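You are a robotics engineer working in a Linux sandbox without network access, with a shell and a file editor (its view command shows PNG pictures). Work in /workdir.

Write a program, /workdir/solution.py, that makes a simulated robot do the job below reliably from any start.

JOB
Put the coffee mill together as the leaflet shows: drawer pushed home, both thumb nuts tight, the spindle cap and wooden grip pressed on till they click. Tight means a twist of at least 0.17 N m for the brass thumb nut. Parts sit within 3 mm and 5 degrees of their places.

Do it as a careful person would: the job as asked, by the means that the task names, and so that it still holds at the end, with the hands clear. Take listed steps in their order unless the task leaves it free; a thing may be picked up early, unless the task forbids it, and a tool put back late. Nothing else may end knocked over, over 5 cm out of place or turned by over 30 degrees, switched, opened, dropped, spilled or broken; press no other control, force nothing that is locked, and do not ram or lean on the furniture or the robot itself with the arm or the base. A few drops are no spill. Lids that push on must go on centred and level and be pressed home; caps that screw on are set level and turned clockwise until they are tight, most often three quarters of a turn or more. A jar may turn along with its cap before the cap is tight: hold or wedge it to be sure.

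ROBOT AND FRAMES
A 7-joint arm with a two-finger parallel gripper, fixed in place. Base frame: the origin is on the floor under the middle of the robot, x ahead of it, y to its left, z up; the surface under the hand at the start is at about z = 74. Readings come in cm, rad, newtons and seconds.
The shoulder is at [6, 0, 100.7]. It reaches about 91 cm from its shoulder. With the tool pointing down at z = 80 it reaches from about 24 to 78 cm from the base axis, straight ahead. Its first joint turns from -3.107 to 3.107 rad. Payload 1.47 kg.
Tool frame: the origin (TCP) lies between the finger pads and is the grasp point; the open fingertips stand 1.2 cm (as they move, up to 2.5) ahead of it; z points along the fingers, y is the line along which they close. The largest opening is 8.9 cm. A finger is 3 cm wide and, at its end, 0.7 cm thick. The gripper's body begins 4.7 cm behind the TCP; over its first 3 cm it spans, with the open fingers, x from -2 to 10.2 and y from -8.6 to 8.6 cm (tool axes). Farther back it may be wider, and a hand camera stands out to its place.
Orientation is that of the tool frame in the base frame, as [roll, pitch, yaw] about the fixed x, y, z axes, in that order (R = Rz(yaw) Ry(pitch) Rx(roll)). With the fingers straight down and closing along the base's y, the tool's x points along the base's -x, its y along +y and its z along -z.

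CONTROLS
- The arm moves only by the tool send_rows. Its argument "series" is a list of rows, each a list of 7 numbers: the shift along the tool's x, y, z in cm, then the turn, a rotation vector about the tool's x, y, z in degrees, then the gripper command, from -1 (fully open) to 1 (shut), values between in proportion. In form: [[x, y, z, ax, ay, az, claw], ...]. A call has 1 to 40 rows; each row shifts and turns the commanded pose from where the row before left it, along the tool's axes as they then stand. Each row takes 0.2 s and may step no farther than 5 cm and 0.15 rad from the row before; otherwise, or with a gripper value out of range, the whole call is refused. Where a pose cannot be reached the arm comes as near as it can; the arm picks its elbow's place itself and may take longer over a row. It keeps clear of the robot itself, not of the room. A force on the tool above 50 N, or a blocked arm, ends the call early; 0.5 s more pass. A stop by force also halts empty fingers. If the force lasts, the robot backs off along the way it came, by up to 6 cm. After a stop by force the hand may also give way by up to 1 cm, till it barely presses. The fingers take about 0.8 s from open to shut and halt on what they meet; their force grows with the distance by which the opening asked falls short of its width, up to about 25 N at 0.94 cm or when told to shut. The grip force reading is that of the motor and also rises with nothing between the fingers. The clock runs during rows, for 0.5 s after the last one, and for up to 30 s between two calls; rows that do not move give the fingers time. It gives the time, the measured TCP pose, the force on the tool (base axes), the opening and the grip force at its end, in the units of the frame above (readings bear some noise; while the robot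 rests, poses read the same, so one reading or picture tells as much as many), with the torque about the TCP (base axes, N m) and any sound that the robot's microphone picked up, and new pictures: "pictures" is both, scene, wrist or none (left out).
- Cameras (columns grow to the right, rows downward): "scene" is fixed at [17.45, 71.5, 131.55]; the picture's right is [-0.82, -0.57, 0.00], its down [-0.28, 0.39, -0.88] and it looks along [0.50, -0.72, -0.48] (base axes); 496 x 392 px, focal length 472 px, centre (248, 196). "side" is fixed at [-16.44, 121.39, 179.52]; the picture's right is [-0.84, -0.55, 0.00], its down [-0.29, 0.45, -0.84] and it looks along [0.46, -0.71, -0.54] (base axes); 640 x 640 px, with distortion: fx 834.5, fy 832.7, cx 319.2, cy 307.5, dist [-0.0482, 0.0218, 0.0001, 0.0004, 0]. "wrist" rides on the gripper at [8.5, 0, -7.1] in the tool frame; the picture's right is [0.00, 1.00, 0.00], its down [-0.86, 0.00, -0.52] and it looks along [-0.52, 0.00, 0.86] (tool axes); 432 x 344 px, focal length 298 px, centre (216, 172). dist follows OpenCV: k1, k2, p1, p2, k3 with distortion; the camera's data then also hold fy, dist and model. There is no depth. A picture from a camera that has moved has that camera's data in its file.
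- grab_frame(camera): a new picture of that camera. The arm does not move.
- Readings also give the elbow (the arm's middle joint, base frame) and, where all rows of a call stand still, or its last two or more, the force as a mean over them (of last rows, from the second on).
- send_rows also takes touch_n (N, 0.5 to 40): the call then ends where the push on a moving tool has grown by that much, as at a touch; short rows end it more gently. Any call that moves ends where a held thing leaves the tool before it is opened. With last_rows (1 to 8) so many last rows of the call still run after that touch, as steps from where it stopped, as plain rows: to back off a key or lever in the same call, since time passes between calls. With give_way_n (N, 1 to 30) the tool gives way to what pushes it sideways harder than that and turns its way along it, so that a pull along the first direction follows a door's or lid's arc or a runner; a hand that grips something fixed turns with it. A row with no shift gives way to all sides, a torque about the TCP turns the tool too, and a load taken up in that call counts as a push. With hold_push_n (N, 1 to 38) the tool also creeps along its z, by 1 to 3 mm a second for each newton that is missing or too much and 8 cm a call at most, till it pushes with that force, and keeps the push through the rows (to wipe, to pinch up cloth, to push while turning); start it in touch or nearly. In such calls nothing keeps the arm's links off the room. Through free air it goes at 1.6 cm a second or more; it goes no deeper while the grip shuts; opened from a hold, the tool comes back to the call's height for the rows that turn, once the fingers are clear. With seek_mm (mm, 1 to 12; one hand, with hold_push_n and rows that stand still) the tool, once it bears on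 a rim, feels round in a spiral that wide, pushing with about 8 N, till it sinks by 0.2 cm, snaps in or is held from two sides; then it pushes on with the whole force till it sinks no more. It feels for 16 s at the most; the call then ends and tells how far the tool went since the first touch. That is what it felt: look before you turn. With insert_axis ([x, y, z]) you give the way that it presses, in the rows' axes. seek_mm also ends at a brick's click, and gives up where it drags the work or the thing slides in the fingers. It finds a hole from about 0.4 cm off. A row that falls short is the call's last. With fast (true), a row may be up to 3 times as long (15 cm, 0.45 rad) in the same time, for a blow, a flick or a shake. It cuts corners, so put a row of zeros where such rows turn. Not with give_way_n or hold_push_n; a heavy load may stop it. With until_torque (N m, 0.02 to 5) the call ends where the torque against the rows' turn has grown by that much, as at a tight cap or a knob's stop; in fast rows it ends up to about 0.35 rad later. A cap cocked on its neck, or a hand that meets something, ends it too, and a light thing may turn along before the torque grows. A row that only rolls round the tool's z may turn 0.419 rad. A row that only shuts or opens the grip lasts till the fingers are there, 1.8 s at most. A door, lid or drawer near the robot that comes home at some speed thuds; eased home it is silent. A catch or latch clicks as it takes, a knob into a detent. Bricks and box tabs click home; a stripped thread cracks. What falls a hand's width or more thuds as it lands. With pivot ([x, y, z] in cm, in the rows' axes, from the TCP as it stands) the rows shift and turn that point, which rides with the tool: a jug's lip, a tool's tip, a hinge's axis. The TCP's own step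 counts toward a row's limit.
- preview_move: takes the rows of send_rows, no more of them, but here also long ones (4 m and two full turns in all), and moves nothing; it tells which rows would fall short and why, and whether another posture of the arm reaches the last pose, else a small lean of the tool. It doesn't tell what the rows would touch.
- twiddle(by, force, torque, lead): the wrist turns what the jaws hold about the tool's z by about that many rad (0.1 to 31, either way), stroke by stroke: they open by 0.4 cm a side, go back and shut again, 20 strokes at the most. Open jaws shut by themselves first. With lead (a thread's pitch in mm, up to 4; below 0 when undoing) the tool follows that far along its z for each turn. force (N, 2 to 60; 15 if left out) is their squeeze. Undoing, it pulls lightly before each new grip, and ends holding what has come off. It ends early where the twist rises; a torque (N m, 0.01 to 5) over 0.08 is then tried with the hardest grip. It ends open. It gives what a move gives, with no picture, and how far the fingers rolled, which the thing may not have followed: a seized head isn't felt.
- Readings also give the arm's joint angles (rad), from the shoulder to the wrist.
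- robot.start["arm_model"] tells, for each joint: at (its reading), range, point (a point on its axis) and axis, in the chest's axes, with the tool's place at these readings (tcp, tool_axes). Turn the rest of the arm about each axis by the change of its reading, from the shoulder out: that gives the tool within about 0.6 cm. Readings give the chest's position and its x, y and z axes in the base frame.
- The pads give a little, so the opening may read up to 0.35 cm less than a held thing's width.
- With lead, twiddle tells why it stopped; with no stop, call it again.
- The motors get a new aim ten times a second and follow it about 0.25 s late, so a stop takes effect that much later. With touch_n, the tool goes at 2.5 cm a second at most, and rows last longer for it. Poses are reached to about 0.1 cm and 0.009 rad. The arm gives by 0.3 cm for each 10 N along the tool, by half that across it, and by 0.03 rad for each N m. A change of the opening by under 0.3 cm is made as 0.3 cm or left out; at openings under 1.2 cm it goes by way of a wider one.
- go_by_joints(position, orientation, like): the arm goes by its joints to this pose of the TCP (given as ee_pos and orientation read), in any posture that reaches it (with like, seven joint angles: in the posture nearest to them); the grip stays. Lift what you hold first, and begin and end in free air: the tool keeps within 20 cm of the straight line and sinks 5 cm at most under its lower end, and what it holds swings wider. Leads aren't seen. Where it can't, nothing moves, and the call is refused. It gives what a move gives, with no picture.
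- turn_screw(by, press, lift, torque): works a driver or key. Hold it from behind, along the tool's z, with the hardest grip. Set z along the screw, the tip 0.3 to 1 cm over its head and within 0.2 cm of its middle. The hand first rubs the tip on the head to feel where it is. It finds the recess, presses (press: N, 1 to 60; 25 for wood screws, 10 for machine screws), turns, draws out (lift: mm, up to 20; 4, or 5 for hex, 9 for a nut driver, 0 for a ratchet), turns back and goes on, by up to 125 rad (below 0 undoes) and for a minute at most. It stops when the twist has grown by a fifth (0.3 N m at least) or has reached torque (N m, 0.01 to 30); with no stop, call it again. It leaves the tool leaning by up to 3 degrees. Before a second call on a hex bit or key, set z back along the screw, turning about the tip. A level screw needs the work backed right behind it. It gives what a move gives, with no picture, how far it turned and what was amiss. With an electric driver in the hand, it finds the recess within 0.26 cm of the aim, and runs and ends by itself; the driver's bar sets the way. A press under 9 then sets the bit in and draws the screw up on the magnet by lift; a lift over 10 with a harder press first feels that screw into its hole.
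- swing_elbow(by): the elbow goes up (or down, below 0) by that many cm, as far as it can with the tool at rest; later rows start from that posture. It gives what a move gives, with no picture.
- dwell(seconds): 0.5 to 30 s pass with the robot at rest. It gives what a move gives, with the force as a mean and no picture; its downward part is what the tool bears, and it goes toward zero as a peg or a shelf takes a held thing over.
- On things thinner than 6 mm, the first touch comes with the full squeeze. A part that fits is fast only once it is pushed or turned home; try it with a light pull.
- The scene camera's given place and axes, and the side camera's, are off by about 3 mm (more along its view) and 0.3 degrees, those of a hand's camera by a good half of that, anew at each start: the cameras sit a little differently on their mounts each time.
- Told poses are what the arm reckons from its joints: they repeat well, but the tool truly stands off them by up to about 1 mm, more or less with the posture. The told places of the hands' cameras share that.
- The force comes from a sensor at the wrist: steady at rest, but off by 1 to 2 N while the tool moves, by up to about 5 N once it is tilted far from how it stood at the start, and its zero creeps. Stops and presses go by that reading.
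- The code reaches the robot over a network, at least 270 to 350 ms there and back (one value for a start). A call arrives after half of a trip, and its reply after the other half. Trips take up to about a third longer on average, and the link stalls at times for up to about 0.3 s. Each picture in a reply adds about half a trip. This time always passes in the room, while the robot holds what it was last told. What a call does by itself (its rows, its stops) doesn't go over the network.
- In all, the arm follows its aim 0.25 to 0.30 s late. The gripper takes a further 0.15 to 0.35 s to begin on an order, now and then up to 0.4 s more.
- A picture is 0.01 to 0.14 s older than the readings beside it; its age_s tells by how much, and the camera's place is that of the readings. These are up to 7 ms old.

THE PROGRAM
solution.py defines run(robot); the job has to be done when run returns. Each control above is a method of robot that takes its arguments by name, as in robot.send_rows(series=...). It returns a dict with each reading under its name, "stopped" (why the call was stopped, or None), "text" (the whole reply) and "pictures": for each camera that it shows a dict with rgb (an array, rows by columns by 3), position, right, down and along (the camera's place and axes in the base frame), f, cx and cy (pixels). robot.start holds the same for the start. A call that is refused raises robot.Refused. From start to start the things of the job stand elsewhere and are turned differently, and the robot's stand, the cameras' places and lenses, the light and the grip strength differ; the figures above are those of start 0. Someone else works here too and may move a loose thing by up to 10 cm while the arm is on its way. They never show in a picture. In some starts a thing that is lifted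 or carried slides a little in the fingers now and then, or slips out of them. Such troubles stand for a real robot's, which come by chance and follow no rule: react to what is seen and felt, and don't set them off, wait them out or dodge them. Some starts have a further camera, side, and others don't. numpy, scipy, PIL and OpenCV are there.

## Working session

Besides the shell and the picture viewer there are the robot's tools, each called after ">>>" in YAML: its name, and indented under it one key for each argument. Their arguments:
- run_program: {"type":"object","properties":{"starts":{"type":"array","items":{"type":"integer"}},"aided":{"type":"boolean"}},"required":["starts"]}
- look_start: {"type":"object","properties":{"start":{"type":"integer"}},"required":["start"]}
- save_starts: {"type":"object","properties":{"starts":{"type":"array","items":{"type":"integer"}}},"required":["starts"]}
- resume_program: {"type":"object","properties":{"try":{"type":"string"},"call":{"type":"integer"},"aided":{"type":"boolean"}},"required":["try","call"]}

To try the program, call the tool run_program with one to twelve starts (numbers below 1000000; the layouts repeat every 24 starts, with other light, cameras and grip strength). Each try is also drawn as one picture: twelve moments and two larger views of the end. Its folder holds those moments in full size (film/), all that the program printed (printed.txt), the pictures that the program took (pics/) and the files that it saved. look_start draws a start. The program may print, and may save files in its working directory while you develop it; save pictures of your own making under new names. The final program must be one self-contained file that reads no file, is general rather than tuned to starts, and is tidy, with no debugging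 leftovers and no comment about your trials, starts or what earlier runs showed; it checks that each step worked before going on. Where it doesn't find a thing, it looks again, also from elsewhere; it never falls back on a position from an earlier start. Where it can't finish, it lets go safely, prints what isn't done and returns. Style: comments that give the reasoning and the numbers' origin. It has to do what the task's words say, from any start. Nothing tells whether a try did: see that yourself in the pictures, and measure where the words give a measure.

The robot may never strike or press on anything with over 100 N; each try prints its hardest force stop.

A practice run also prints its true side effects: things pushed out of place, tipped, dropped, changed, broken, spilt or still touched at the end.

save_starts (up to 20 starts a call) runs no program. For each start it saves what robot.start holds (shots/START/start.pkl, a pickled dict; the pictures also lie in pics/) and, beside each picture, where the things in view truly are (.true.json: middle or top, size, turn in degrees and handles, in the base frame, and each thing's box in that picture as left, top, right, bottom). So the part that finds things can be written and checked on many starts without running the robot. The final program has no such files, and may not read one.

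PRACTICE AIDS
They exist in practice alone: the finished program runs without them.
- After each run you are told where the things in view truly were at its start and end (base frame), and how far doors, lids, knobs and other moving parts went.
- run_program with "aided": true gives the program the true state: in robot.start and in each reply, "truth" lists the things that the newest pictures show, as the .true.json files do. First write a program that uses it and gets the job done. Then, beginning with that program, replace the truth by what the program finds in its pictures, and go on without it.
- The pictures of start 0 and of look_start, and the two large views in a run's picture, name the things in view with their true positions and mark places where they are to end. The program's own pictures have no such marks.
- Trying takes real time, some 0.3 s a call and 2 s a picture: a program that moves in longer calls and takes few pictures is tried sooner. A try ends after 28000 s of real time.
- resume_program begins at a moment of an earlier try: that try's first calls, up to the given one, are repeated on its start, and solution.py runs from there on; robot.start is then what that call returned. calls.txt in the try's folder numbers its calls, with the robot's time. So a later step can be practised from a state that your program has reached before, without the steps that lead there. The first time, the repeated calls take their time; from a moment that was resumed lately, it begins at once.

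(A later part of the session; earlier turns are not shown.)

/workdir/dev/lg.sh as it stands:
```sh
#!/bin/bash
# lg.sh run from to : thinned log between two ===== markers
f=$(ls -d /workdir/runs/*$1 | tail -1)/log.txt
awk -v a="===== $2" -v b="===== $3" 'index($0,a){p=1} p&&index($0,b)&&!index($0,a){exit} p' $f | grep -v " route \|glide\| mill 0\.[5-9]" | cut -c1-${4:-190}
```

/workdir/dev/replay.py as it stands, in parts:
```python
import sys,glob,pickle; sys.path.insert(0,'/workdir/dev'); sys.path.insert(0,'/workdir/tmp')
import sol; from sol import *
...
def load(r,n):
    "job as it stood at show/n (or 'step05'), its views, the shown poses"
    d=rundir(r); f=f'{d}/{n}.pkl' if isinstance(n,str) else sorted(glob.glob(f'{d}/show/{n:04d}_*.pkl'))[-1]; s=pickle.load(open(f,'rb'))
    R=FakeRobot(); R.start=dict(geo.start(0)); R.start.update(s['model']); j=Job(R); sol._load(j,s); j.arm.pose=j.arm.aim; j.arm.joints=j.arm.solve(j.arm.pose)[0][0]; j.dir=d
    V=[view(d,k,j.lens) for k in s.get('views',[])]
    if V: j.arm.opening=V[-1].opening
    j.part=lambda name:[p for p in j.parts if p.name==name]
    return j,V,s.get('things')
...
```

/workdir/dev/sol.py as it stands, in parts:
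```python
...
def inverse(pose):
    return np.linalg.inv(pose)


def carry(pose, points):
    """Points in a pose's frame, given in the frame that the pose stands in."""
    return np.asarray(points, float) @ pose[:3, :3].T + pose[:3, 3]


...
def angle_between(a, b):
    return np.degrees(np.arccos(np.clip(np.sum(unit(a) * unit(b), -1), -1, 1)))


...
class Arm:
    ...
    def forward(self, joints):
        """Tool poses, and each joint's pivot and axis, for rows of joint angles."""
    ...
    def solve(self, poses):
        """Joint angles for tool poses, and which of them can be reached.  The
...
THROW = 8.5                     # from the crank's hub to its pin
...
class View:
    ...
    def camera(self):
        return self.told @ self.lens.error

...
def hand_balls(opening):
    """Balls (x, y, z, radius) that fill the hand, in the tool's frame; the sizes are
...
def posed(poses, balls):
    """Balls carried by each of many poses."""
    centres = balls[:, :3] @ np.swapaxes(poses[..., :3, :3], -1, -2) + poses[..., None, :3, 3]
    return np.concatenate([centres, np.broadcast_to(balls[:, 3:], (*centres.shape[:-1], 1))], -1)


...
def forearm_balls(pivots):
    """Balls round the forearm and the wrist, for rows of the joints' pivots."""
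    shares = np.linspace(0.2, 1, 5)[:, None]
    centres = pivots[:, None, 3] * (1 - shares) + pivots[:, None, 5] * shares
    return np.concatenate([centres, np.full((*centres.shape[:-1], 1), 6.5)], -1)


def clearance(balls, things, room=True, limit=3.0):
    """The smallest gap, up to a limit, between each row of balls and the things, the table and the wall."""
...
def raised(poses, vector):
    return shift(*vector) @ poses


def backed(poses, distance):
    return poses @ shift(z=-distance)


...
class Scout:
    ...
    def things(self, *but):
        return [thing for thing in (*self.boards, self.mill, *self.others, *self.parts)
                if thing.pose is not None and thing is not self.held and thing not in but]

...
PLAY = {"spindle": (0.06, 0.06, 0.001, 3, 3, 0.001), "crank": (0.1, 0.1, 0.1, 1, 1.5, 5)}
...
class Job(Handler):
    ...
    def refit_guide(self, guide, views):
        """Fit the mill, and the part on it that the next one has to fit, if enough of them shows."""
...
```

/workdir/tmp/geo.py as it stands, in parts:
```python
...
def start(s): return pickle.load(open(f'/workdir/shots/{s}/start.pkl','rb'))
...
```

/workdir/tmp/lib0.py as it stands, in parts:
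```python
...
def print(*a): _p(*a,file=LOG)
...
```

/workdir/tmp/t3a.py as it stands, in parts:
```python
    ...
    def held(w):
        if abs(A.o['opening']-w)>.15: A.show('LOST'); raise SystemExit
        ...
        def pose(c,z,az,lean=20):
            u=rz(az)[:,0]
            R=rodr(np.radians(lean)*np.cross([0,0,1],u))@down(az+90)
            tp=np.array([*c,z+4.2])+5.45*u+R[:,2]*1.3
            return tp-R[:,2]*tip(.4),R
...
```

View /workdir/tmp/a.png

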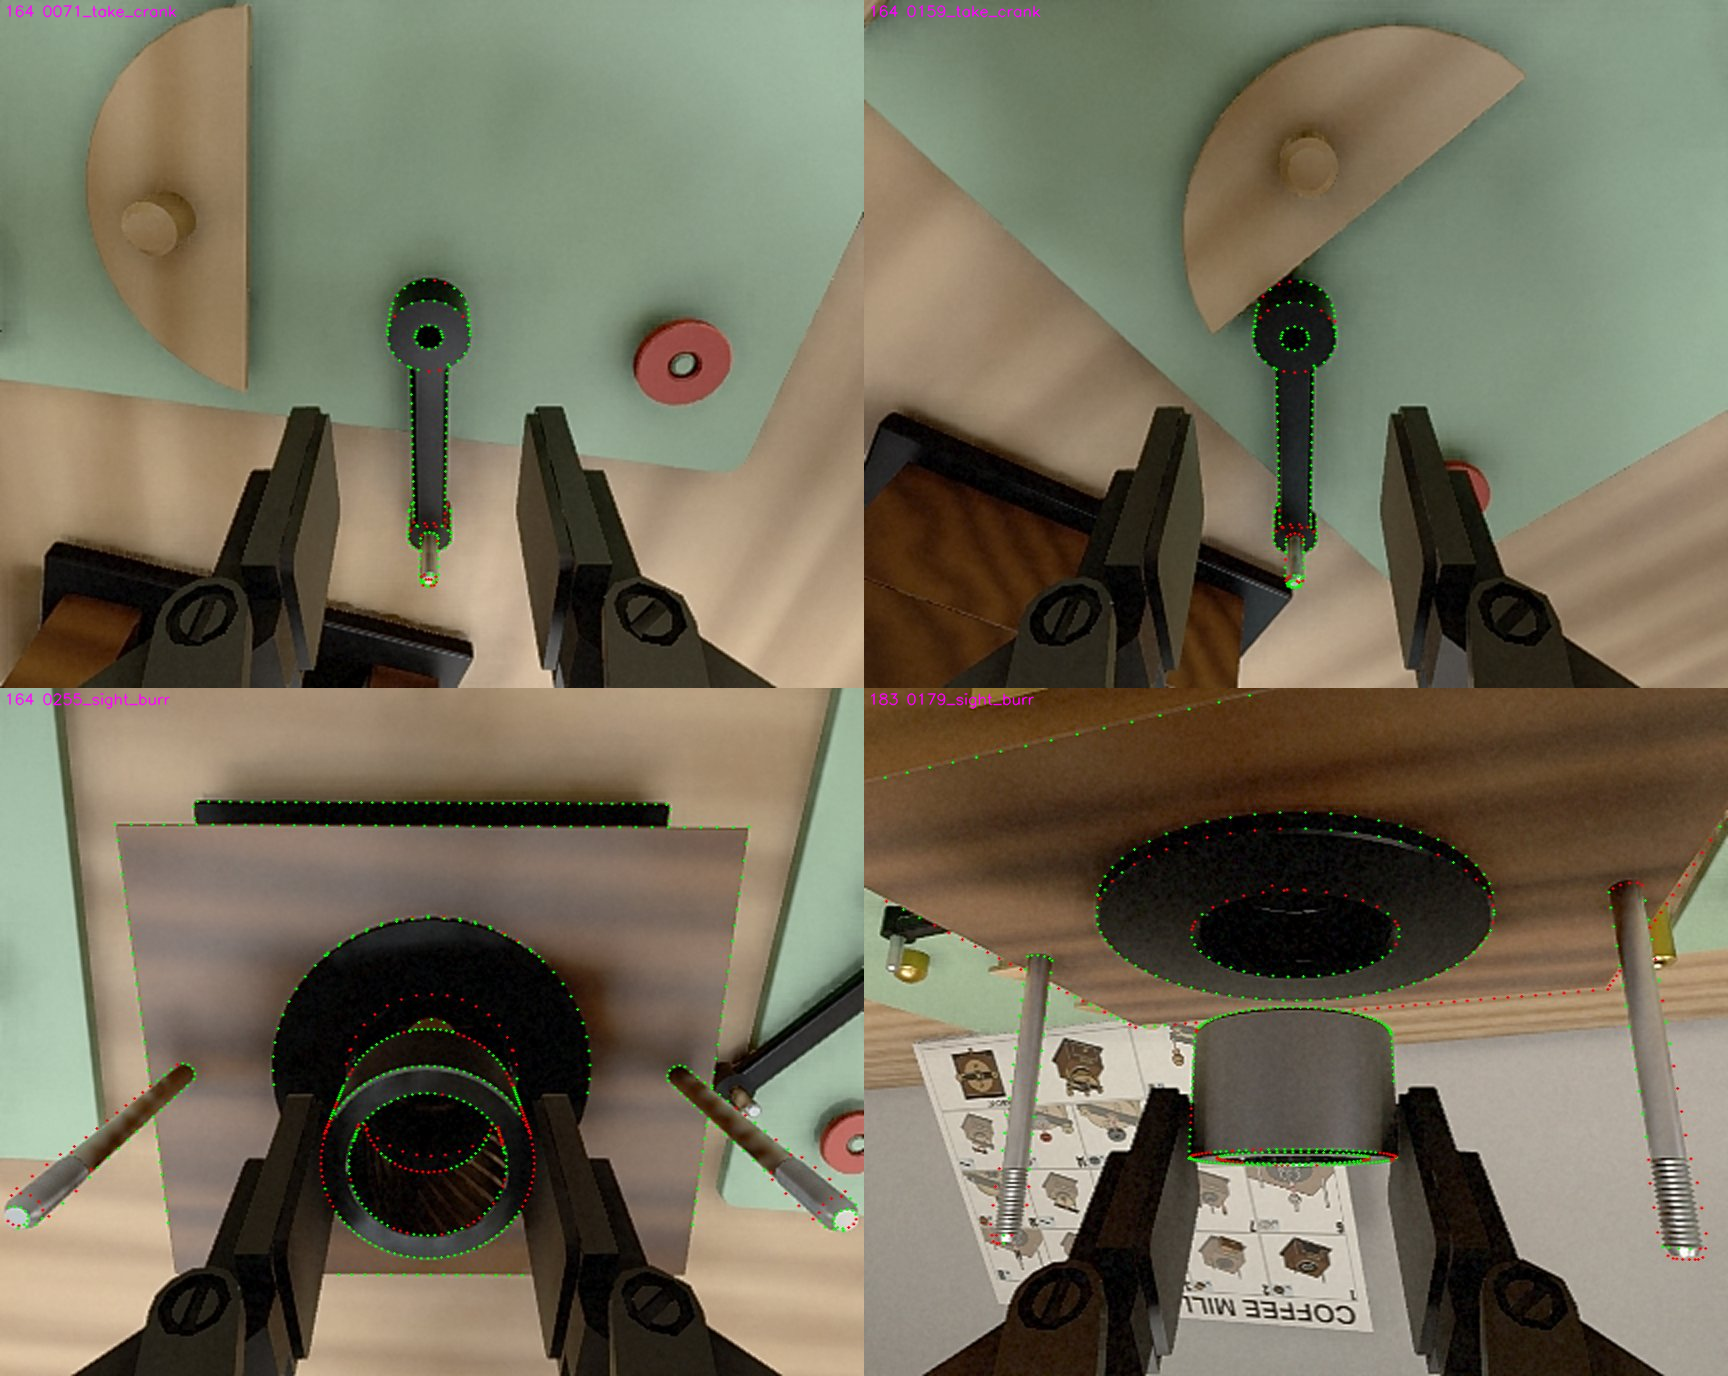

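```bash
cd /workdir; export OMP_NUM_THREADS=1 OPENBLAS_NUM_THREADS=1
cat > tmp/t4.py <<'E'
import sys,time; sys.path.insert(0,'/workdir/dev')
from replay import *
def rep(j,tool,op,but):
    b=hand_balls(op); P=posed(tool,b)
    for th in j.things(*but):
        g=clearance(P[:,None],[th],False)
        for k in np.argsort(g)[:2]:
            if g[k]<1.0: print('   ',getattr(th,'name','mill' if th is j.mill else 'other'),b[k],round(g[k],2),P[k,:3])
    g=clearance(P[:,None],[],True); print('    table',g.min())
for n in (71,116,159):
    j,V,T=load('037_start164',n); c=j.part('crank')[0]
    tool=backed(j.arm.aim,-6); print(n,tool[:3,3],round(angle_between(tool[:3,2],-Z)),V[0].opening); rep(j,tool,round(V[0].opening,1),[c]); print('  own',clearance(posed(tool,hand_balls(3.9))[None],[c],False))
    print('   fore',clearance(forearm_balls(j.arm.forward(j.arm.solve(tool)[0])[1]),j.things()))
j,V,T=load('037_start164',255); tool=raised(j.arm.aim,(8.33+74-j.held.pose[2,3])*Z); print(tool); rep(j,tool,5.7,[])
E
python tmp/t4.py; sed -n 36,45p runs/037_start164/log.txt | cut -c1-200;  grep -n -A4 "#159 take" runs/037_start164/log.txt | cut -c1-200; sed -n 70,78p runs/037_start164/calls.txt
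```

```text
71 [ 58.89 -14.52  77.78] 5 3.91
    other [-1.4   2.55  2.31  0.1 ] 0.42 [ 56.25 -13.64  75.31]
    other [-1.4   2.05  2.31  0.1 ] 0.42 [ 56.75 -13.58  75.32]
    table 1.213730757982526
  own [0.74]
   fore [3.]
116 [ 59.17 -15.01  77.86] 5 3.91
    other [-1.4   2.55  2.31  0.1 ] 0.48 [ 56.42 -14.78  75.37]
    other [-1.4   2.05  2.31  0.1 ] 0.49 [ 56.89 -14.6   75.39]
    table 1.274150622680858
  own [0.74]
   fore [3.]
159 [ 59.52 -14.62  77.74] 5 3.91
    other [-1.4  -2.55  2.31  0.1 ] 0.38 [ 60.26 -11.94  75.28]
    other [-1.4  -2.05  2.31  0.1 ] 0.39 [ 59.93 -12.32  75.28]
    table 1.1751352370121793
  own [0.72]
   fore [3.]
[[ 0.96  0.06  0.26 55.05]
 [ 0.06 -1.    0.01  3.6 ]
 [ 0.26  0.   -0.96 86.12]
 [ 0.    0.    0.    1.  ]]
    mill [-1.4  -3.45  2.06  0.1 ] 0.34 [54.04  6.99 83.75]
    mill [-1.4  -2.95  2.06  0.1 ] 0.34 [54.07  6.49 83.75]
    table 3.0
peak MB 101
 122.2 #66 route [61.33 -9.53 84.73] 1
 126.5 #68 confirm crank [0.68] [ 58.44 -10.59  76.19] 5
 126.5 #68       true crank handle [58.4, -10.7, 76.1] tilt 6 yaw 97.0 mine-true [0.04 0.11 0.09] tilt 4.8
 131.1 #69 route [ 58.74 -14.03  83.75] 1
 134.1 #71 take crank 0.68 0.76 True [ 0.   -0.01 -0.02]
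 134.1 #71       true crank handle [58.4, -10.7, 76.1] tilt 6 yaw 97.0 mine-true [0.05 0.1  0.07] tilt 4.9
 138.2 #72    glide 10 miss [ 0.02  0.02 -0.02] [ 0.02 -0.14 -0.12] after jump [-0.02 -0.    0.01]
 145.6 #76    glide 2 miss [-0.05 -0.02 -0.05] [-0.23 -0.11  0.  ]
 145.6 #76 TROUBLE the fingers met something on their way to the crank
 145.6 #76 route [65.96  6.01 97.97] 1
121: 280.6 #159 take crank 0.69 0.73 True [ 0.01  0.   -0.  ]
122- 280.6 #159       true crank handle [56.4, -12.2, 76.1] tilt 5 yaw 139.0 mine-true [0.09 0.16 0.06] tilt 5.2
123- 284.1 #160    glide 10 miss [-0.1   0.01  0.07] [-0.26 -0.04 -0.04] after jump [ 0.07 -0.04 -0.01]
124- 289.8 #163    glide 3 miss [-0.02 -0.   -0.12] [-0.11  0.   -0.06]
125- 289.8 #163 TROUBLE the fingers met something on their way to the crank
70 134.1 s go_by_joints
71 134.5 s grab_frame
72 138.2 s send_rows
73 140.5 s send_rows
74 142.3 s send_rows
75 144.1 s send_rows
76 145.6 s send_rows
77 148.0 s go_by_joints
78 149.8 s send_rows
```

```bash
cd /workdir; cat > solution.py <<'E'
import numpy as np
def run(robot):
    claw = 1 - 2 * 3.9 / 8.89
    print(robot.start["ee_pos"], robot.start["contact_force"])
    for i in range(7):
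        r = robot.send_rows(series=[[0, 0, 0.1, 0, 0, 0, claw]] * 3, touch_n=4)
        print(r["ee_pos"], r["contact_force"], r["moment"], r["opening"], (r["stopped"] or "")[:70])
        if r["stopped"] and i > 3: break
    robot.grab_frame(camera="wrist"); robot.grab_frame(camera="scene")
E
```

```text
(no output)
```

>>> resume_program:
  try: "037_start164"
  call: 72
  aided: true

```text
start 164: the program ran to its end; ended at 151 s after 9 calls; force stops 0; side effects: mill lid1 is still touched; picture: runs/038_start164/film.png
truly, at the start (base frame, cm): coffee mill middle [65.4, 6.4, 81.9], turned -12.0 degrees; ring burr middle [77.5, 27.1, 76.1], turned 1.0 degrees; mill spindle middle [69.5, 20.5, 81.4], turned -90.0 degrees; coil spring middle [69.0, 35.2, 75.8], turned 68.0 degrees; spring collar middle [63.0, 24.5, 75.8], turned -90.0 degrees; bean hopper middle [77.3, 46.2, 76.6], turned 55.0 degrees; brass pillar middle [64.7, 44.3, 77.1], turned 27.0 degrees; hopper lid middle [74.3, -17.3, 75.9], turned -91.0 degrees; brass pillar middle [80.8, 32.6, 76.3], turned 123.0 degrees; hopper lid middle [66.5, -17.1, 75.9], turned -91.0 degrees; iron bridge middle [51.0, 31.0, 76.0], turned -90.0 degrees; bearing bush middle [53.8, 43.8, 75.5], turned 110.0 degrees; setting wheel middle [56.5, 23.0, 75.8], turned -90.0 degrees; fibre washer middle [51.2, -14.6, 75.7], turned -91.0 degrees; crank handle middle [58.4, -10.7, 76.1], turned 97.0 degrees; mill drawer middle [69.3, -31.2, 77.2], turned -91.0 degrees
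truly, at the end (base frame, cm): coffee mill middle [65.4, 6.4, 81.9], turned -12.0 degrees; ring burr middle [77.5, 27.1, 76.1], turned 1.0 degrees; mill spindle middle [69.5, 20.5, 81.4], turned -90.0 degrees; coil spring middle [69.0, 35.2, 75.8], turned 68.0 degrees; spring collar middle [63.0, 24.5, 75.8], turned -90.0 degrees; bean hopper middle [77.3, 46.2, 76.6], turned 55.0 degrees; brass pillar middle [64.7, 44.3, 77.1], turned 27.0 degrees; hopper lid middle [74.3, -17.3, 75.9], turned -91.0 degrees; brass pillar middle [80.8, 32.6, 76.3], turned 123.0 degrees; hopper lid middle [63.1, -18.2, 76.3], turned -90.0 degrees; iron bridge middle [51.0, 31.0, 76.0], turned -90.0 degrees; bearing bush middle [53.8, 43.8, 75.5], turned 110.0 degrees; setting wheel middle [56.5, 23.0, 75.8], turned -90.0 degrees; fibre washer middle [51.2, -14.6, 75.7], turned -91.0 degrees; crank handle middle [58.5, -10.7, 76.1], turned 97.0 degrees; mill drawer middle [69.3, -31.2, 77.2], turned -91.0 degrees
[58.91, -14.41, 78.96] [-0.7, 0.1, 0.0]
[58.97, -14.38, 78.66] [0.0, 0.0, 0.2] [0.01, 0.0, -0.02] 3.91 
[58.87, -14.46, 78.32] [-0.2, 0.1, 0.5] [0.01, -0.04, -0.02] 3.91 
[58.93, -14.49, 78.14] [-0.3, -0.1, 0.4] [0.03, -0.06, -0.01] 3.91 
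[59.01, -14.41, 78.08] [-0.3, -0.1, 1.8] [0.04, 0.01, 0.0] 3.88 stopped in row 3: the force on the tool changed by as much as was aske
[59.03, -14.38, 78.03] [-0.7, 1.7, 4.8] [0.14, -0.13, 0.04] 3.91 
[59.21, -14.37, 77.95] [0.1, 2.1, 7.2] [0.2, -0.19, 0.04] 3.97 
[59.42, -14.35, 77.85] [1.5, 3.4, 10.0] [0.23, -0.27, 0.05] 4.03
```

```bash
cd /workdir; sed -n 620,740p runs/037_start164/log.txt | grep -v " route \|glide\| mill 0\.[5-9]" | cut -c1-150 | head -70
```

```text
1122.2 #591 gate 15.9 1 15.19 [-1.  -0.4  2.7] [ 0.29 -0.07]
1124.3 #592 caught? False 0.5463834846350731 [-0.6  1.   3.4]
1132.0 #596 gate 15.9 1 15.06 [-0.4 -0.4  0. ] [-0.01 -0.02]
1135.6 #598 caught? False 0.4226093678550314 [-0.7  2.5  2.9]
1143.7 #602 gate 15.9 1 15.05 [-1.2  0.6  1.3] [ 0.15 -0.01]
1147.1 #604 caught? True 0.008493086452452468 [-0.3 -0.3  0.5]
1150.4 #606 caught? False -0.2440760142266948 [-1.9 -4.3  1.4]
1154.5 #609 gauge nut 260 [0.78, 0.63, 0.65, 0.65, 0.65] [-0.    0.   -0.01] [-0.   -0.29 -0.  ] 2.36
1160.6 #611 gate 15.9 1 15.19 [-1.  -0.3  3.1] [-0.01  0.4 ]
1162.8 #612 caught? False 0.46043631517178885 [-0.4  0.9  3.3]
1170.7 #616 gate 15.9 1 15.11 [ 0.4 -0.6  3. ] [-0.03 -0.14]
1178.1 #620 caught? False 0.466104535751921 [-0.7  0.5  4.9]
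1187.4 #625 gate 15.9 1 15.24 [-1.2 -1.2  3.2] [-0.23  0.27]
1189.5 #626 caught? False 0.46690206645656046 [-0.6  0.9  3.5]
1197.5 #630 gate 15.9 1 15.13 [-0.7 -0.5  0.1] [ 0.14 -0.13]
1199.7 #631 caught? False 0.5438404639132169 [-0.5  0.8  3.1]
1207.6 #635 gate 15.9 1 15.21 [-1.2 -0.1  3.2] [-0.28 -0.11]
1209.7 #636 caught? False 0.4481534754606287 [-0.5  1.5  1.6]
1219.2 #641 gate 15.9 1 15.2 [-0.4 -0.7  0.8] [0.21 0.31]
1221.2 #642 caught? False 0.498902904138177 [-0.7 -0.4  0.4]
1229.3 #646 gate 15.9 1 15.21 [-0.5 -0.2  2.6] [-0.38  0.04]
1231.4 #647 caught? False 0.4655691107931663 [-1.3  0.6  0.3]
1235.5 #650 gauge nut 261 [0.81, 0.71, 0.69, 0.71, 0.72] [-0.   -0.    0.04] [-0.   -0.67 -0.  ] 2.36
1241.7 #652 gate 15.9 1 15.13 [-1.1  0.   1.9] [0.17 0.07]
1247.5 #655 caught? True -0.1000748089773732 [-0.4 -0.2  1. ]
1250.7 #657 caught? False -0.37021817454472156 [-1.7 -2.9  0.4]
1254.2 #659 TROUBLE the nut does not go into its place
1254.2 #659 put_down nut [40.   16.   74.68] 0 0 4.6
1264.5 #665 gauge nut 256 [0.82, 0.68, 0.7, 0.7, 0.71] [0.   0.01 0.03] [-0.   -0.86 -0.  ] 2.36
1298.0 #683 confirm nut [0.0, 0.8, 0.78] [40.12 15.97 74.64] 0
1298.0 #683 plan nut 1.2 (0.4, 0, 0)
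1303.1 #686 take nut 0.77 0.74 True [-0.01 -0.01 -0.01]
1310.4 #689 grip 2.36 2.4 [ 0.1  -0.03 -0.07]
1312.5 #691 gauge nut 290 [0.79, 0.52, 0.66, 0.69, 0.67] [-0.01 -0.01  0.02] [-0.    1.28  0.  ] 2.36
1318.7 #695 gauge nut 289 [0.71, 0.57, 0.58, 0.61, 0.6] [ 0. -0. -0.] [-0.    0.36  0.  ] 2.36
1326.6 #698 gate 15.9 0 15.05 [-1.7 -4.2 -0.4] [ 0.09 -0.06]
1330.5 #700 caught? True 0.11917809513636429 [-1.8 -0.1  0.5]
1335.6 #703 caught? True 0.0487339163690499 [-0.5 -1.5  0.2]
1340.0 #706 stall? 15.05 15.3 [-3.5 -4.2  2.9]
1340.0 #706 stall? 15.05 15.3 [-3.5 -4.2  2.9]
1340.0 #706 lowered 15.05 15.3 [-3.5 -4.2  2.9]
```

```bash
cd /workdir; bash dev/lg.sh 037_start175 grip zzz 150 | grep -v "true " | head -64; bash dev/lg.sh 037_start183 grip zzz 150 | head -24
```

```text
1751.0 #940 ===== grip cpu 98
1759.7 #946 guide crank [0.6 0.6] [ 0.3   0.01 19.18] [-1.35  5.04 -1.16]
1766.3 #950 confirm grip [0.59, 0.0, 0.7] [ 66.22 -40.5   76.07] 89
1766.3 #950 plan grip 12.6 (1.3, 44, 41)
1777.5 #954 take grip 0.74 0.57 True [-0.01 -0.01 -0.01]
1784.6 #957 grip 2.77 2.76 [0.04 0.03 0.03]
1786.8 #959 gauge grip 314 [0.74, 0.45, 0.37, 0.49, 0.47] [ 0.   -0.1   0.01] [ 0.   -0.09 -0.  ] 2.77
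1794.0 #962 gauge grip 321 [0.7, 0.59, 0.61, 0.61, 0.6] [-0.01  0.   -0.01] [ 0.   -0.45 -0.  ] 2.77
1794.0 #962 mill 0.28 moved [-0.03 -0.09] -0.3
1794.0 #962 guide crank [0.66 0.67] [ 0.07  0.21 19.44] [-1.78  6.17 -1.86]
1801.7 #965 gate 19.75 0 19.45 [-1.4 -2.1  1.1] [ 0.09 -0.06]
1804.0 #967 gauge grip 322 [0.71, 0.6, 0.61, 0.59, 0.6] [ 0. -0.  0.] [ 0.   -0.48 -0.  ] 2.77
1804.0 #967 mill 0.45 moved [-0.04 -0.06] -0.5
1804.0 #967 guide crank [0.72 0.69] [-0.13  0.37 19.62] [-1.74  6.11 -1.93]
1820.0 #973 gate 19.75 1 19.29 [-1.5 -1.1  0.9] [-0.09  0.02]
1835.9 #980 gate 19.75 1 19.29 [-1.5 -1.7  0.9] [-0.03  0.16]
1852.0 #987 gate 19.75 1 19.31 [-1.9 -1.7  0.9] [ 0.03 -0.12]
1868.0 #994 gate 19.75 1 19.29 [-1.8 -1.6  0.5] [-0.12  0.05]
1884.0 #1001 gate 19.75 1 19.29 [-1.7 -1.5  0.5] [ 0.17 -0.04]
1899.7 #1008 gate 19.75 1 19.27 [-2.  -1.4  0.5] [-0.1  -0.11]
1915.8 #1015 gate 19.75 1 19.26 [-2.  -1.7  0.8] [0.07 0.12]
1918.3 #1017 gauge grip 289 [0.63, 0.57, 0.58, 0.59, 0.57] [-0.01  0.    0.  ] [ 0.   -0.44 -0.  ] 2.74
1918.3 #1017 guide crank [0.72 0.55] [-0.27  0.44 19.69] [-1.83  6.18 -2.52]
1936.3 #1024 gate 19.75 1 19.22 [-2.1 -2.   1. ] [0.02 0.32]
1952.3 #1031 gate 19.75 1 19.19 [-2.  -1.5  0.8] [ 0.06 -0.31]
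1968.5 #1038 gate 19.75 1 19.22 [-2.1 -2.   0.8] [-0.26  0.26]
1984.6 #1045 gate 19.75 1 19.22 [-2.2 -2.   0.6] [ 0.24 -0.17]
2000.8 #1052 gate 19.75 1 19.22 [-2.  -2.2  0.5] [-0.23 -0.27]
2017.5 #1059 gate 19.75 1 19.23 [-2.1 -2.1  0.9] [0.16 0.3 ]
2033.6 #1066 gate 19.75 1 19.23 [-2.3 -1.8  0.5] [-0.29 -0.03]
2035.9 #1068 gauge grip 289 [0.59, 0.58, 0.57, 0.58, 0.6] [ 0.01 -0.   -0.04] [ 0.   -5.59 -0.  ] 2.74
2035.9 #1068 mill 0.28 moved [0. 0.] 0.0
2035.9 #1068 guide crank [0.76 0.69] [-0.28  0.43 19.69] [-1.85  6.24 -2.8 ]
2052.1 #1074 gate 19.75 1 19.33 [-2.4 -1.7  0.8] [0.33 0.05]
2054.1 #1075 TROUBLE the grip does not go into its place
2054.1 #1075 put_down grip [ 38.   -20.    75.98] 0 0 3.1
2059.6 #1079 gauge grip 282 [0.74, 0.59, 0.6, 0.6, 0.62] [-0.02 -0.02 -0.01] [-0.   -0.09  0.  ] 2.74
2090.8 #1097 guide crank [0.35 0.6 ] [ 0.29  0.   19.07] [-0.8   4.69 -1.92]
2098.2 #1102 confirm grip [0.6, 0.61, 0.62] [ 38.18 -20.22  75.97] 0
2098.2 #1102 plan grip 0.3 (0.0, 0, 5)
2102.4 #1105 take grip 0.6 0.52 True [ 0.    0.01 -0.01]
2110.2 #1108 grip 2.77 2.76 [-0.01  0.04  0.09]
2112.3 #1110 gauge grip 385 [0.55, 0.42, 0.43, 0.43, 0.44] [ 0.03 -0.01 -0.03] [-0.   -0.84  0.  ] 2.77
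2118.2 #1114 gauge grip 394 [0.56, 0.42, 0.43, 0.44, 0.42] [0.   0.01 0.01] [-0.   -0.31  0.  ] 2.77
2118.2 #1114 guide crank [0.57 0.57] [ 0.29  0.06 19.15] [-1.68  5.34 -2.61]
2125.0 #1116 gate 19.75 0 18.5 [-2.4 -1.4 -1. ] [-0.06  0.03]
2130.1 #1118 stall? 17.97 17.95 [-2.3 -2.   0.5]
2130.1 #1118 stall? 17.97 17.95 [-2.3 -2.   0.5]
2130.1 #1118 lowered 17.97 17.95 [-2.3 -2.   0.5]
2141.8 #1126 guide crank [0.62 0.66] [ 0.28 -0.01 18.94] [ 1.57  4.52 -2.43]
2141.8 #1126 examine grip [0.58, 0.58] short 0.30 aside 0.09 askew 2.6
2158.6 #1132 press 8 [ 0.06 -0.06 -0.04] [-3.4 -2.   9. ] False
2161.9 #1133 press 14 [ 0.14 -0.11 -0.06] [-3.7 -1.8 13.2] False
2165.2 #1134    ! send_rows  ['heard: snap'] open 0.0
2165.2 #1134 press 20 [ 0.23 -0.13 -0.17] [-4.9 -0.8 19.8] True
2175.4 #1141 guide crank [0.73 0.72] [ 0.32 -0.11 19.1 ] [ 4.23  5.15 -3.11]
2175.4 #1141 examine grip [0.59, 0.59] short 0.07 aside 0.18 askew 4.5
2187.1 #1147 guide crank [0.65 0.64] [ 0.24 -0.27 19.1 ] [ 7.06  4.37 -3.03]
2216.9 #1164 guide crank [0.44 0.49] [ 0.15 -0.06 19.23] [ 2.28  5.21 -0.66]
2216.9 #1164 BEFORE
2236.6 #1173 END cap off 0.72 [ 0.13 -0.03 -0.04]
2236.6 #1173 END truth ('e mill', [55.7, -10.5, 81.9], 0, -93.0) ('pindle', [55.9, -10.6, 86.7], 1, -93.0) (' wheel', [56.0, -10.6, 89.7], 0, -117.0) 
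2252.1 #1178 right 0 1.81 [-2.1 -1.2 -0.8]
2268.0 #1186 right 90 1.81 [-2.4 -1.6 -0.5]
1692.0 #881 ===== grip cpu 95
1700.5 #887 guide crank [0.59 0.59] [ 0.15 -0.08 19.13] [-0.22  4.04 -0.82]
1708.0 #892 confirm grip [0.62, 0.21, 0.61] [ 50.82 -25.16  75.32] 87
1708.0 #892 plan grip 14.1 (1.7, 43, 42)
1717.0 #895 take grip 0.65 0.59 True [ 0.   -0.01  0.  ]
1724.6 #898 grip 2.81 2.76 [-0.01 -0.04 -0.01]
1726.7 #900 gauge grip 309 [0.63, 0.59, 0.58, 0.6, 0.61] [0.06 0.02 0.01] [ 0.   -0.33 -0.  ] 2.81
1733.3 #904 gauge grip 309 [0.69, 0.54, 0.57, 0.57, 0.58] [-0.01  0.    0.01] [ 0.   -0.23 -0.  ] 2.81
1733.3 #904 guide crank [0.58 0.58] [ 0.32 -0.1  19.1 ] [-0.19  4.48 -1.2 ]
1733.3 #904       true crank handle [55.2, -0.1, 91.9] tilt 4 yaw -95.0 mine-true [ 0.03 -0.05  0.03] tilt 4.5
1740.2 #906 gate 19.75 0 18.42 [-0.2  0.1 -1. ] [0.04 0.01]
1746.5 #909 stall? 17.94 17.95 [-0.2 -0.1  0.9]
1746.5 #909 stall? 17.94 17.95 [-0.2 -0.1  0.9]
1746.5 #909 lowered 17.94 17.95 [-0.2 -0.1  0.9]
1757.8 #917 guide crank [0.61 0.54] [ 0.27 -0.26 19.22] [ 7.03  5.22 -1.88]
1757.8 #917 examine grip [0.63, 0.62] short 0.15 aside 0.41 askew 9.4
1766.3 #923 guide crank [0.59 0.58] [ 0.19 -0.33 19.11] [ 8.27  4.44 -1.42]
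1766.3 #923 examine grip [0.54, 0.3] short 0.13 aside 0.43 askew 8.6
1766.3 #923 TROUBLE the grip is not in line with its place
1790.7 #937 guide crank [0.54 0.55] [ 0.21 -0.25 19.09] [ 7.76  4.48 -1.53]
1796.6 #942 confirm grip [0.67, 0.67, 0.68] [54.98 -4.76 93.41] 0
1796.6 #942 plan grip 0.4 (0.0, 0, 9)
1804.9 #946 take grip 0.44 0.43 True [-0.09  0.01 -0.01]
1812.6 #949 grip 2.76 2.76 [ 0.03  0.01 -0.06]
```

```bash
cd /workdir; for s in 164 167 172 173 175 176 180 183 184; do echo == $s; awk '/examine grip/{e=$0} /guide crank/{g=$0} /BEFORE/{print g; p=1} p&&/END|rocked|pop|guide crank/' runs/037_start$s/log.txt | sed "s/.*#[0-9]* //; s/'//g; s/( wheel[^)]*)//; s/(washer[^)]*)//" | cut -c1-200; done
```

```text
== 164
guide crank [0.38 0.45] [ 0.13 -0.14 19.17] [-0.02  4.3   1.  ]
END cap off 0.65 [ 0.07 -0.13 -0.06]
END truth (e mill, [55.7, 3.5, 81.9], 0, -87.0) (pindle, [55.8, 3.5, 86.7], 1, -86.0)   (handle, [56.1, -0.7, 91.9], 4, -86.0)
rocked [-0.27  0.   21.02] [-0.4 -2.3  0.4]
guide crank [0.63 0.63] [-0.    0.02 19.08] [-0.5   3.17  1.  ]
END angle 0.9891113911457896 True
END cap off 0.7 [-0.07  0.02 -0.03]
END truth (e mill, [55.7, 3.5, 81.9], 0, -87.0) (pindle, [55.9, 3.5, 86.7], 0, -86.0)   (handle, [56.2, -0.5, 92.0], 3, -86.0)
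END cpu 108
== 167
guide crank [0.27 0.48] [ 0.15 -0.01 19.08] [-0.49  4.12  0.23]
END cap off 0.68 [ 0.06  0.04 -0.04]
END truth (e mill, [55.8, 4.1, 81.9], 0, -87.0) (pindle, [56.0, 4.1, 86.7], 0, -87.0)   (handle, [56.3, 0.0, 91.9], 4, -87.0)
rocked [-0.29 -0.01 21.04] [ 0.4 -4.4 -0.4]
guide crank [0.58 0.58] [ 0.08 -0.02 19.09] [-0.09  3.52 -0.16]
END angle -0.16481881215545863 True
END cap off 0.7 [ 0.02 -0.   -0.06]
END truth (e mill, [55.8, 4.1, 81.9], 0, -87.0) (pindle, [56.0, 4.2, 86.6], 0, -87.0)   (handle, [56.2, 0.1, 91.9], 4, -87.0)
END cpu 102
== 172
guide crank [0.62 0.62] [ 0.09 -0.2  19.08] [4.93 3.59 0.66]
END cap off 0.67 [ 0.07 -0.05 -0.04]
END truth (e mill, [55.6, -16.2, 81.9], 0, -97.0) (pindle, [55.8, -16.2, 86.7], 0, -96.0)   (handle, [55.3, -20.3, 91.9], 4, -96.0)
rocked [-0.11 -0.04 21.05] [-0.3 -1.8  0.5]
guide crank [0.56 0.55] [ 0.1  -0.08 19.14] [4.41 3.92 0.62]
END angle 0.7758886461428641 True
END cap off 0.64 [ 0.01  0.1  -0.07]
END truth (e mill, [55.6, -16.2, 81.9], 0, -97.0) (pindle, [55.9, -16.2, 86.7], 1, -97.0)   (handle, [55.4, -20.3, 91.9], 4, -97.0)
END cpu 93
== 173
guide crank [0.22 0.46] [ 0.11 -0.14 19.06] [-0.81  4.05  0.61]
END cap off 0.68 [ 0.06 -0.17 -0.09]
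END truth (e mill, [55.9, -1.2, 81.9], 0, -92.0) (pindle, [56.1, -1.2, 86.7], 1, -91.0)   (handle, [55.9, -5.3, 91.9], 4, -91.0)
rocked [-0.32  0.03 21.04] [-1.  -4.5  0.6]
guide crank [0.59 0.59] [ 0.12  0.02 19.1 ] [-0.67  3.62 -0.64]
END angle -0.6614374552603611 True
END cap off 0.63 [ 0.04  0.05 -0.1 ]
END truth (e mill, [55.9, -1.2, 81.9], 0, -92.0) (pindle, [56.1, -1.2, 86.6], 0, -92.0)   (handle, [56.0, -5.3, 91.9], 4, -92.0)
END cpu 206
== 175
guide crank [0.44 0.49] [ 0.15 -0.06 19.23] [ 2.28  5.21 -0.66]
END cap off 0.72 [ 0.13 -0.03 -0.04]
END truth (e mill, [55.7, -10.5, 81.9], 0, -93.0) (pindle, [55.9, -10.6, 86.7], 1, -93.0)   (handle, [55.7, -14.8, 91.9], 5, -93.0)
rocked [-0.2   0.04 21.  ] [-2.1 -3.2 -0.9]
guide crank [0.62 0.6 ] [ 0.09 -0.08 19.18] [ 3.93  4.02 -0.95]
END angle -0.8098059185391839 True
END cap off 0.72 [-0.    0.01 -0.05]
END truth (e mill, [55.7, -10.5, 81.9], 0, -93.0) (pindle, [55.9, -10.5, 86.6], 0, -93.0)   (handle, [55.7, -14.6, 91.9], 4, -93.0)
END cpu 112
== 176
guide crank [0.65 0.62] [ 0.36 -0.4  19.19] [ 8.75  4.69 -2.49]
END cap off 0.34 [ 0.18 -0.08 -0.03]
END truth (e mill, [55.8, -16.3, 81.9], 0, -91.0) (pindle, [55.8, -16.5, 86.7], 2, -153.0)   (handle, [55.6, -20.7, 91.9], 5, -93.0)
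rocked [-0.14 -0.07 21.1 ] [ 1.  -0.8 -0.8]
guide crank [0.61 0.56] [ 0.26 -0.25 19.2 ] [ 9.13  4.34 -2.18]
END angle -1.8278778221844303 True
END cap off 0.72 [ 0.09 -0.01 -0.05]
END truth (e mill, [55.8, -16.3, 81.9], 0, -91.0) (pindle, [55.9, -16.4, 86.7], 0, -152.0)   (handle, [55.8, -20.5, 91.9], 4, -92.0)
END cpu 89
== 180
guide crank [0.63 0.63] [ 0.08 -0.11 19.02] [-1.24  3.42 -0.48]
END cap off 0.74 [ 0.02 -0.12 -0.04]
END truth (e mill, [55.6, -16.0, 81.9], 0, -85.0) (pindle, [55.7, -16.0, 86.7], 1, -145.0)   (handle, [56.0, -20.1, 91.9], 4, -85.0)
rocked [-0.35 -0.05 21.01] [ 1.9 -4.9 -0.3]
guide crank [0.6 0.6] [ 0.02  0.07 19.03] [-2.98  3.33 -0.9 ]
END angle -0.9870819925376786 True
END cap off 0.74 [-0.04  0.02 -0.02]
END truth (e mill, [55.6, -16.0, 81.9], 0, -85.0) (pindle, [55.8, -16.0, 86.6], 0, -146.0)   (handle, [56.1, -20.0, 91.9], 4, -86.0)
END cpu 113
== 183
guide crank [0.58 0.57] [ 0.13 -0.2  19.11] [ 4.49  4.   -1.3 ]
END cap off 0.69 [ 0.09 -0.04 -0.04]
END truth (e mill, [55.5, 4.0, 81.9], 0, -95.0) (pindle, [55.7, 3.9, 86.7], 1, 144.0)   (handle, [55.3, -0.2, 91.9], 4, -96.0)
rocked [-0.28 -0.02 20.96] [-1.2 -4.4 -0.1]
guide crank [0.58 0.59] [-0.02 -0.06 19.12] [ 0.84  3.53 -1.25]
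END angle -1.229241346413454 True
END cap off 0.71 [-0.06 -0.05 -0.04]
END truth (e mill, [55.5, 4.0, 81.9], 0, -95.0) (pindle, [55.7, 4.0, 86.7], 0, 144.0)   (handle, [55.3, 0.0, 92.0], 3, -96.0)
END cpu 108
== 184
guide crank [0.37 0.46] [ 0.11 -0.05 19.16] [ 2.75  4.08 -0.37]
END cap off 0.68 [ 0.03  0.03 -0.05]
END truth (e mill, [55.7, 3.9, 81.9], 0, -91.0) (pindle, [55.9, 3.9, 86.7], 0, -91.0)   (handle, [55.9, -0.2, 91.9], 4, -91.0)
rocked [-0.33  0.03 21.09] [-2.2 -4.7  0.5]
guide crank [0.62 0.6 ] [ 0.08 -0.08 19.17] [ 6.71  3.8  -1.64]
END angle -1.4158072294868134 True
END cap off 0.65 [-0.04  0.11 -0.05]
END truth (e mill, [55.7, 3.9, 81.9], 0, -91.0) (pindle, [56.0, 3.9, 86.7], 1, -92.0)   (handle, [55.9, -0.2, 91.9], 4, -92.0)
END cpu 96
```

```bash
cd /workdir; for f in runs/03[47]_*/log.txt; do awk '/=====/{p=($4=="nut")} p&&/gate 15.9/{printf "\n%s", $6} p&&/caught/{printf " %s", $4}' $f; done | sort | awk '{k=sprintf("%.1f %s %s",$1,$2,$3); c[k]++} END{for(k in c) print k, c[k]}' | sort -n; grep -n "^def fit" -A48 src/d_view.py
```

```text
0.0   1
15.1 False  4
15.1 True False 2
15.1 True True 21
15.2 False  10
15.2 True True 16
15.3 True True 6
15.4 True True 1
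15.7 False  1
15.7 True True 4
15.8 True False 1
242:def fit(thing, views, others=(), doubt=LOOSE, axes=np.eye(4), reaches=(5, 3, 2, 1.5), held=False, pivot=None):
243-    """Move a thing till its edges lie on those in the pictures, and give its
244-    score.  `doubt` tells how far its present pose may be off, along `axes`."""
245-    frame = np.kron(np.eye(2), axes[:3, :3])
246-    prior = frame @ np.diag(np.r_[doubt[:3], np.radians(doubt[3:])] ** -2.0) @ frame.T
247-    pivot = thing.shape.middle if pivot is None else pivot
248-    gone = np.zeros(6)
249-    for number, reach in enumerate(reaches):
250-        if number % 2 == 0:
251-            shown = [view.outline(thing, others, held) for view in views]
252-        for _ in range(3):
253-            about = carry(thing.pose, pivot)
254-            matrix, pull = prior.copy(), -prior @ gone
255-            for view, numbers in zip(views, shown):
256-                points, motion, miss, span = view.match(thing, numbers, reach)
257-                slope = np.c_[motion, np.cross(points - about, motion)]
258-                weighted = slope.T * weights(miss, span, reach) / max(1, reach / 1.5) ** 2
259-                matrix += weighted @ slope
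260-                pull += weighted @ miss
261-            step = np.linalg.solve(matrix, pull)
262-            thing.pose = nudge(step, about) @ thing.pose
263-            gone += step
264-    return score(thing, views, others, held)
265-
266-
267-def evidence(thing, views, others=(), held=False):
268-    """How many pixels of a thing's visible edges the pictures show within about a pixel,
269-    and how many there are.  Little visible edge proves little: 10 px more count as missed."""
270-    found, total = 0.0, 10.0
271-    for view in views:
272-        points, motion, miss, span = view.match(thing, view.outline(thing, others, held), 2.5)
273-        if held:                # else a plate would always seem to fit best edge-on
274-            span = span / view.overlap(points, motion, span)
275-        found += np.sum(span * np.exp(-(miss / 1.2) ** 2))
276-        total += span.sum()
277-    return found, total
278-
279-
280-def score(thing, views, others=(), held=False):
281-    return np.divide(*evidence(thing, views, others, held))
282-
283-
284-def calibrate(lens, views, things, others=()):
285-    """Find how the camera sits on its mount, together with the poses of large
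286-    things that stand flat on the table and show from many sides.  The task puts
287-    the mount's error at about 2 mm and 0.2 degrees."""
288-    doubt = np.r_[[0.2] * 3, np.radians([0.2] * 3), np.tile([3, 3, 0.001, 1e-5, 1e-5, 1], len(things))]
289-    gone = np.zeros(len(doubt))
290-    gone[:6] = np.r_[lens.error[:3, 3], rotation_vector(lens.error)]
```

```bash
cd /workdir; export OMP_NUM_THREADS=1 OPENBLAS_NUM_THREADS=1
cat > tmp/t5.py <<'E'
import sys,time,re,os; sys.path.insert(0,'/workdir/dev')
from replay import *
sol.LOG=lambda *a:None
for d in sorted(glob.glob('/workdir/runs/03[47]_*')):
    r=os.path.basename(d); takes=sorted(glob.glob(d+'/show/*_take_grip.pkl')); sights=sorted(glob.glob(d+'/show/*_sight_grip.pkl'))
    num=lambda f:int(os.path.basename(f)[:4])
    for s in sights[:2]:
        t=max(num(x) for x in takes if num(x)<num(s))
        j0,_,_=load(r,t); j,V,T=load(r,num(s)); c0=j0.part('crank')[0]; c=j.part('crank')[0]
        if c.seat is None: continue
        out=[]
        for play in ((0.1,0.1,0.1,1,1.5,5),(0.1,0.1,0.001,0.001,0.001,5),(0.02,0.02,0.001,0.001,0.001,5),(0.001,0.001,0.001,0.001,0.001,5)):
            j.mill.pose=j0.mill.pose; c.pose=c0.pose; PLAY['crank']=play; j.refit_guide('crank',V)
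            out.append(carry(inverse(c0.pose)@c.pose,(THROW,0,3.2))-(THROW,0,3.2))
        print(r,num(s),round(angle_between(V[0].camera[:3,3]-carry(c0.pose,(THROW,0,3.2)),Z)),*[np.round(o,2) for o in out])
E
python tmp/t5.py
```

```text
034_start144 1336 39 [ 0.   -0.04 -0.04] [ 0.04 -0.01  0.  ] [ 0.03 -0.02  0.  ] [ 0.01 -0.03 -0.  ]
034_start144 1348 36 [0.03 0.11 0.02] [0.06 0.1  0.01] [0.05 0.09 0.01] [0.02 0.09 0.  ]
034_start145 2693 17 [ 0.2  -0.05 -0.59] [-0.18 -0.01 -0.01] [-0.02 -0.03 -0.  ] [-0.   -0.02  0.  ]
034_start145 2703 14 [-0.02 -0.07 -0.17] [-0.08 -0.08 -0.01] [-0.06 -0.05 -0.  ] [-0.05 -0.07 -0.  ]
034_start150 1194 52 [ 0.   -0.03 -0.08] [-0.01  0.02 -0.  ] [-0.04  0.02 -0.  ] [-0.09  0.01 -0.01]
034_start150 1202 53 [-0.14 -0.12  0.05] [-0.1  -0.11 -0.01] [-0.08 -0.08 -0.01] [-0.08 -0.07 -0.01]
034_start153 2672 55 [-0.01 -0.   -0.02] [-0.02  0.01 -0.  ] [-0.03  0.01 -0.  ] [-0.03 -0.   -0.  ]
034_start153 2679 55 [-0.17  0.15  0.04] [-0.13  0.1  -0.01] [-0.07  0.09 -0.  ] [-0.03  0.09 -0.  ]
034_start154 1781 68 [-0.12  0.05  0.06] [-0.04  0.06 -0.  ] [ 0.07 -0.03  0.01] [-0.03 -0.   -0.07]
034_start154 1789 70 [-0.07  0.16  0.07] [-0.21  0.05 -0.09] [-0.2   0.04 -0.08] [-0.    0.01 -0.  ]
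034_start157 1546 34 [-0.02 -0.05 -0.16] [0.01 0.02 0.  ] [0.01 0.02 0.  ] [-0.01  0.   -0.  ]
034_start157 1555 36 [-0.15 -0.03 -0.12] [-0.13  0.02 -0.01] [-0.09 -0.01 -0.01] [-0.02 -0.05 -0.  ]
034_start161 1337 65 [ 0.06 -0.06 -0.01] [ 0.07 -0.06  0.  ] [ 0.04 -0.06  0.  ] [ 0.   -0.08 -0.  ]
034_start161 1345 63 [-0.06  0.09 -0.01] [-0.03  0.08 -0.  ] [-0.02  0.07 -0.  ] [-0.    0.09  0.  ]
034_start162 2381 53 [-0.01 -0.03 -0.09] [-0.02 -0.01 -0.  ] [-0.1   0.03 -0.01] [-0.11  0.03 -0.01]
034_start162 2388 54 [-0.06 -0.11  0.03] [-0.06 -0.04 -0.01] [-0.12  0.   -0.01] [-0.12  0.03 -0.01]
037_start164 1091 67 [ 0.09 -0.04 -0.07] [ 0.   -0.02  0.  ] [-0.02 -0.01 -0.  ] [-0.06 -0.   -0.  ]
037_start167 1008 65 [-0.19  0.03  0.03] [-0.12 -0.   -0.01] [-0.02 -0.01 -0.  ] [0.01 0.01 0.  ]
037_start172 876 17 [-0.12  0.01  0.07] [-0.06  0.05 -0.  ] [-0.07  0.06 -0.01] [-0.09  0.05 -0.01]
037_start173 976 65 [ 0.3  -0.17 -0.16] [-0.01  0.02 -0.  ] [ 0.    0.01 -0.  ] [ 0.01  0.03 -0.  ]
037_start173 981 64 [ 0.28 -0.14 -0.19] [-0.08  0.05 -0.01] [-0.07  0.05 -0.01] [-0.01  0.03 -0.  ]
037_start175 962 64 [-0.24  0.09  0.08] [-0.07  0.02 -0.01] [-0.04  0.03 -0.  ] [-0.    0.02  0.  ]
037_start175 967 63 [ 0.35 -0.16 -0.21] [ 0.16 -0.09  0.01] [ 0.14 -0.19  0.01] [ 0.15 -0.23  0.01]
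037_start176 898 65 [ 0.15 -0.08 -0.06] [ 0.05 -0.02  0.  ] [ 0.07 -0.03  0.01] [ 0.17 -0.    0.02]
037_start180 870 54 [ 0.02  0.02 -0.05] [-0.01 -0.   -0.  ] [-0.01 -0.   -0.  ] [-0.05  0.02 -0.  ]
037_start183 904 66 [ 0.12 -0.06 -0.09] [-0.02  0.02 -0.  ] [-0.03  0.02 -0.  ] [-0.05  0.03 -0.  ]
037_start183 953 24 [0.01 0.34 0.02] [0.02 0.37 0.04] [0.03 0.36 0.04] [0.1  0.35 0.05]
037_start184 942 56 [ 0.12 -0.05 -0.12] [-0.03  0.03 -0.  ] [-0.03  0.03 -0.  ] [-0.04  0.02 -0.  ]
peak MB 169
```

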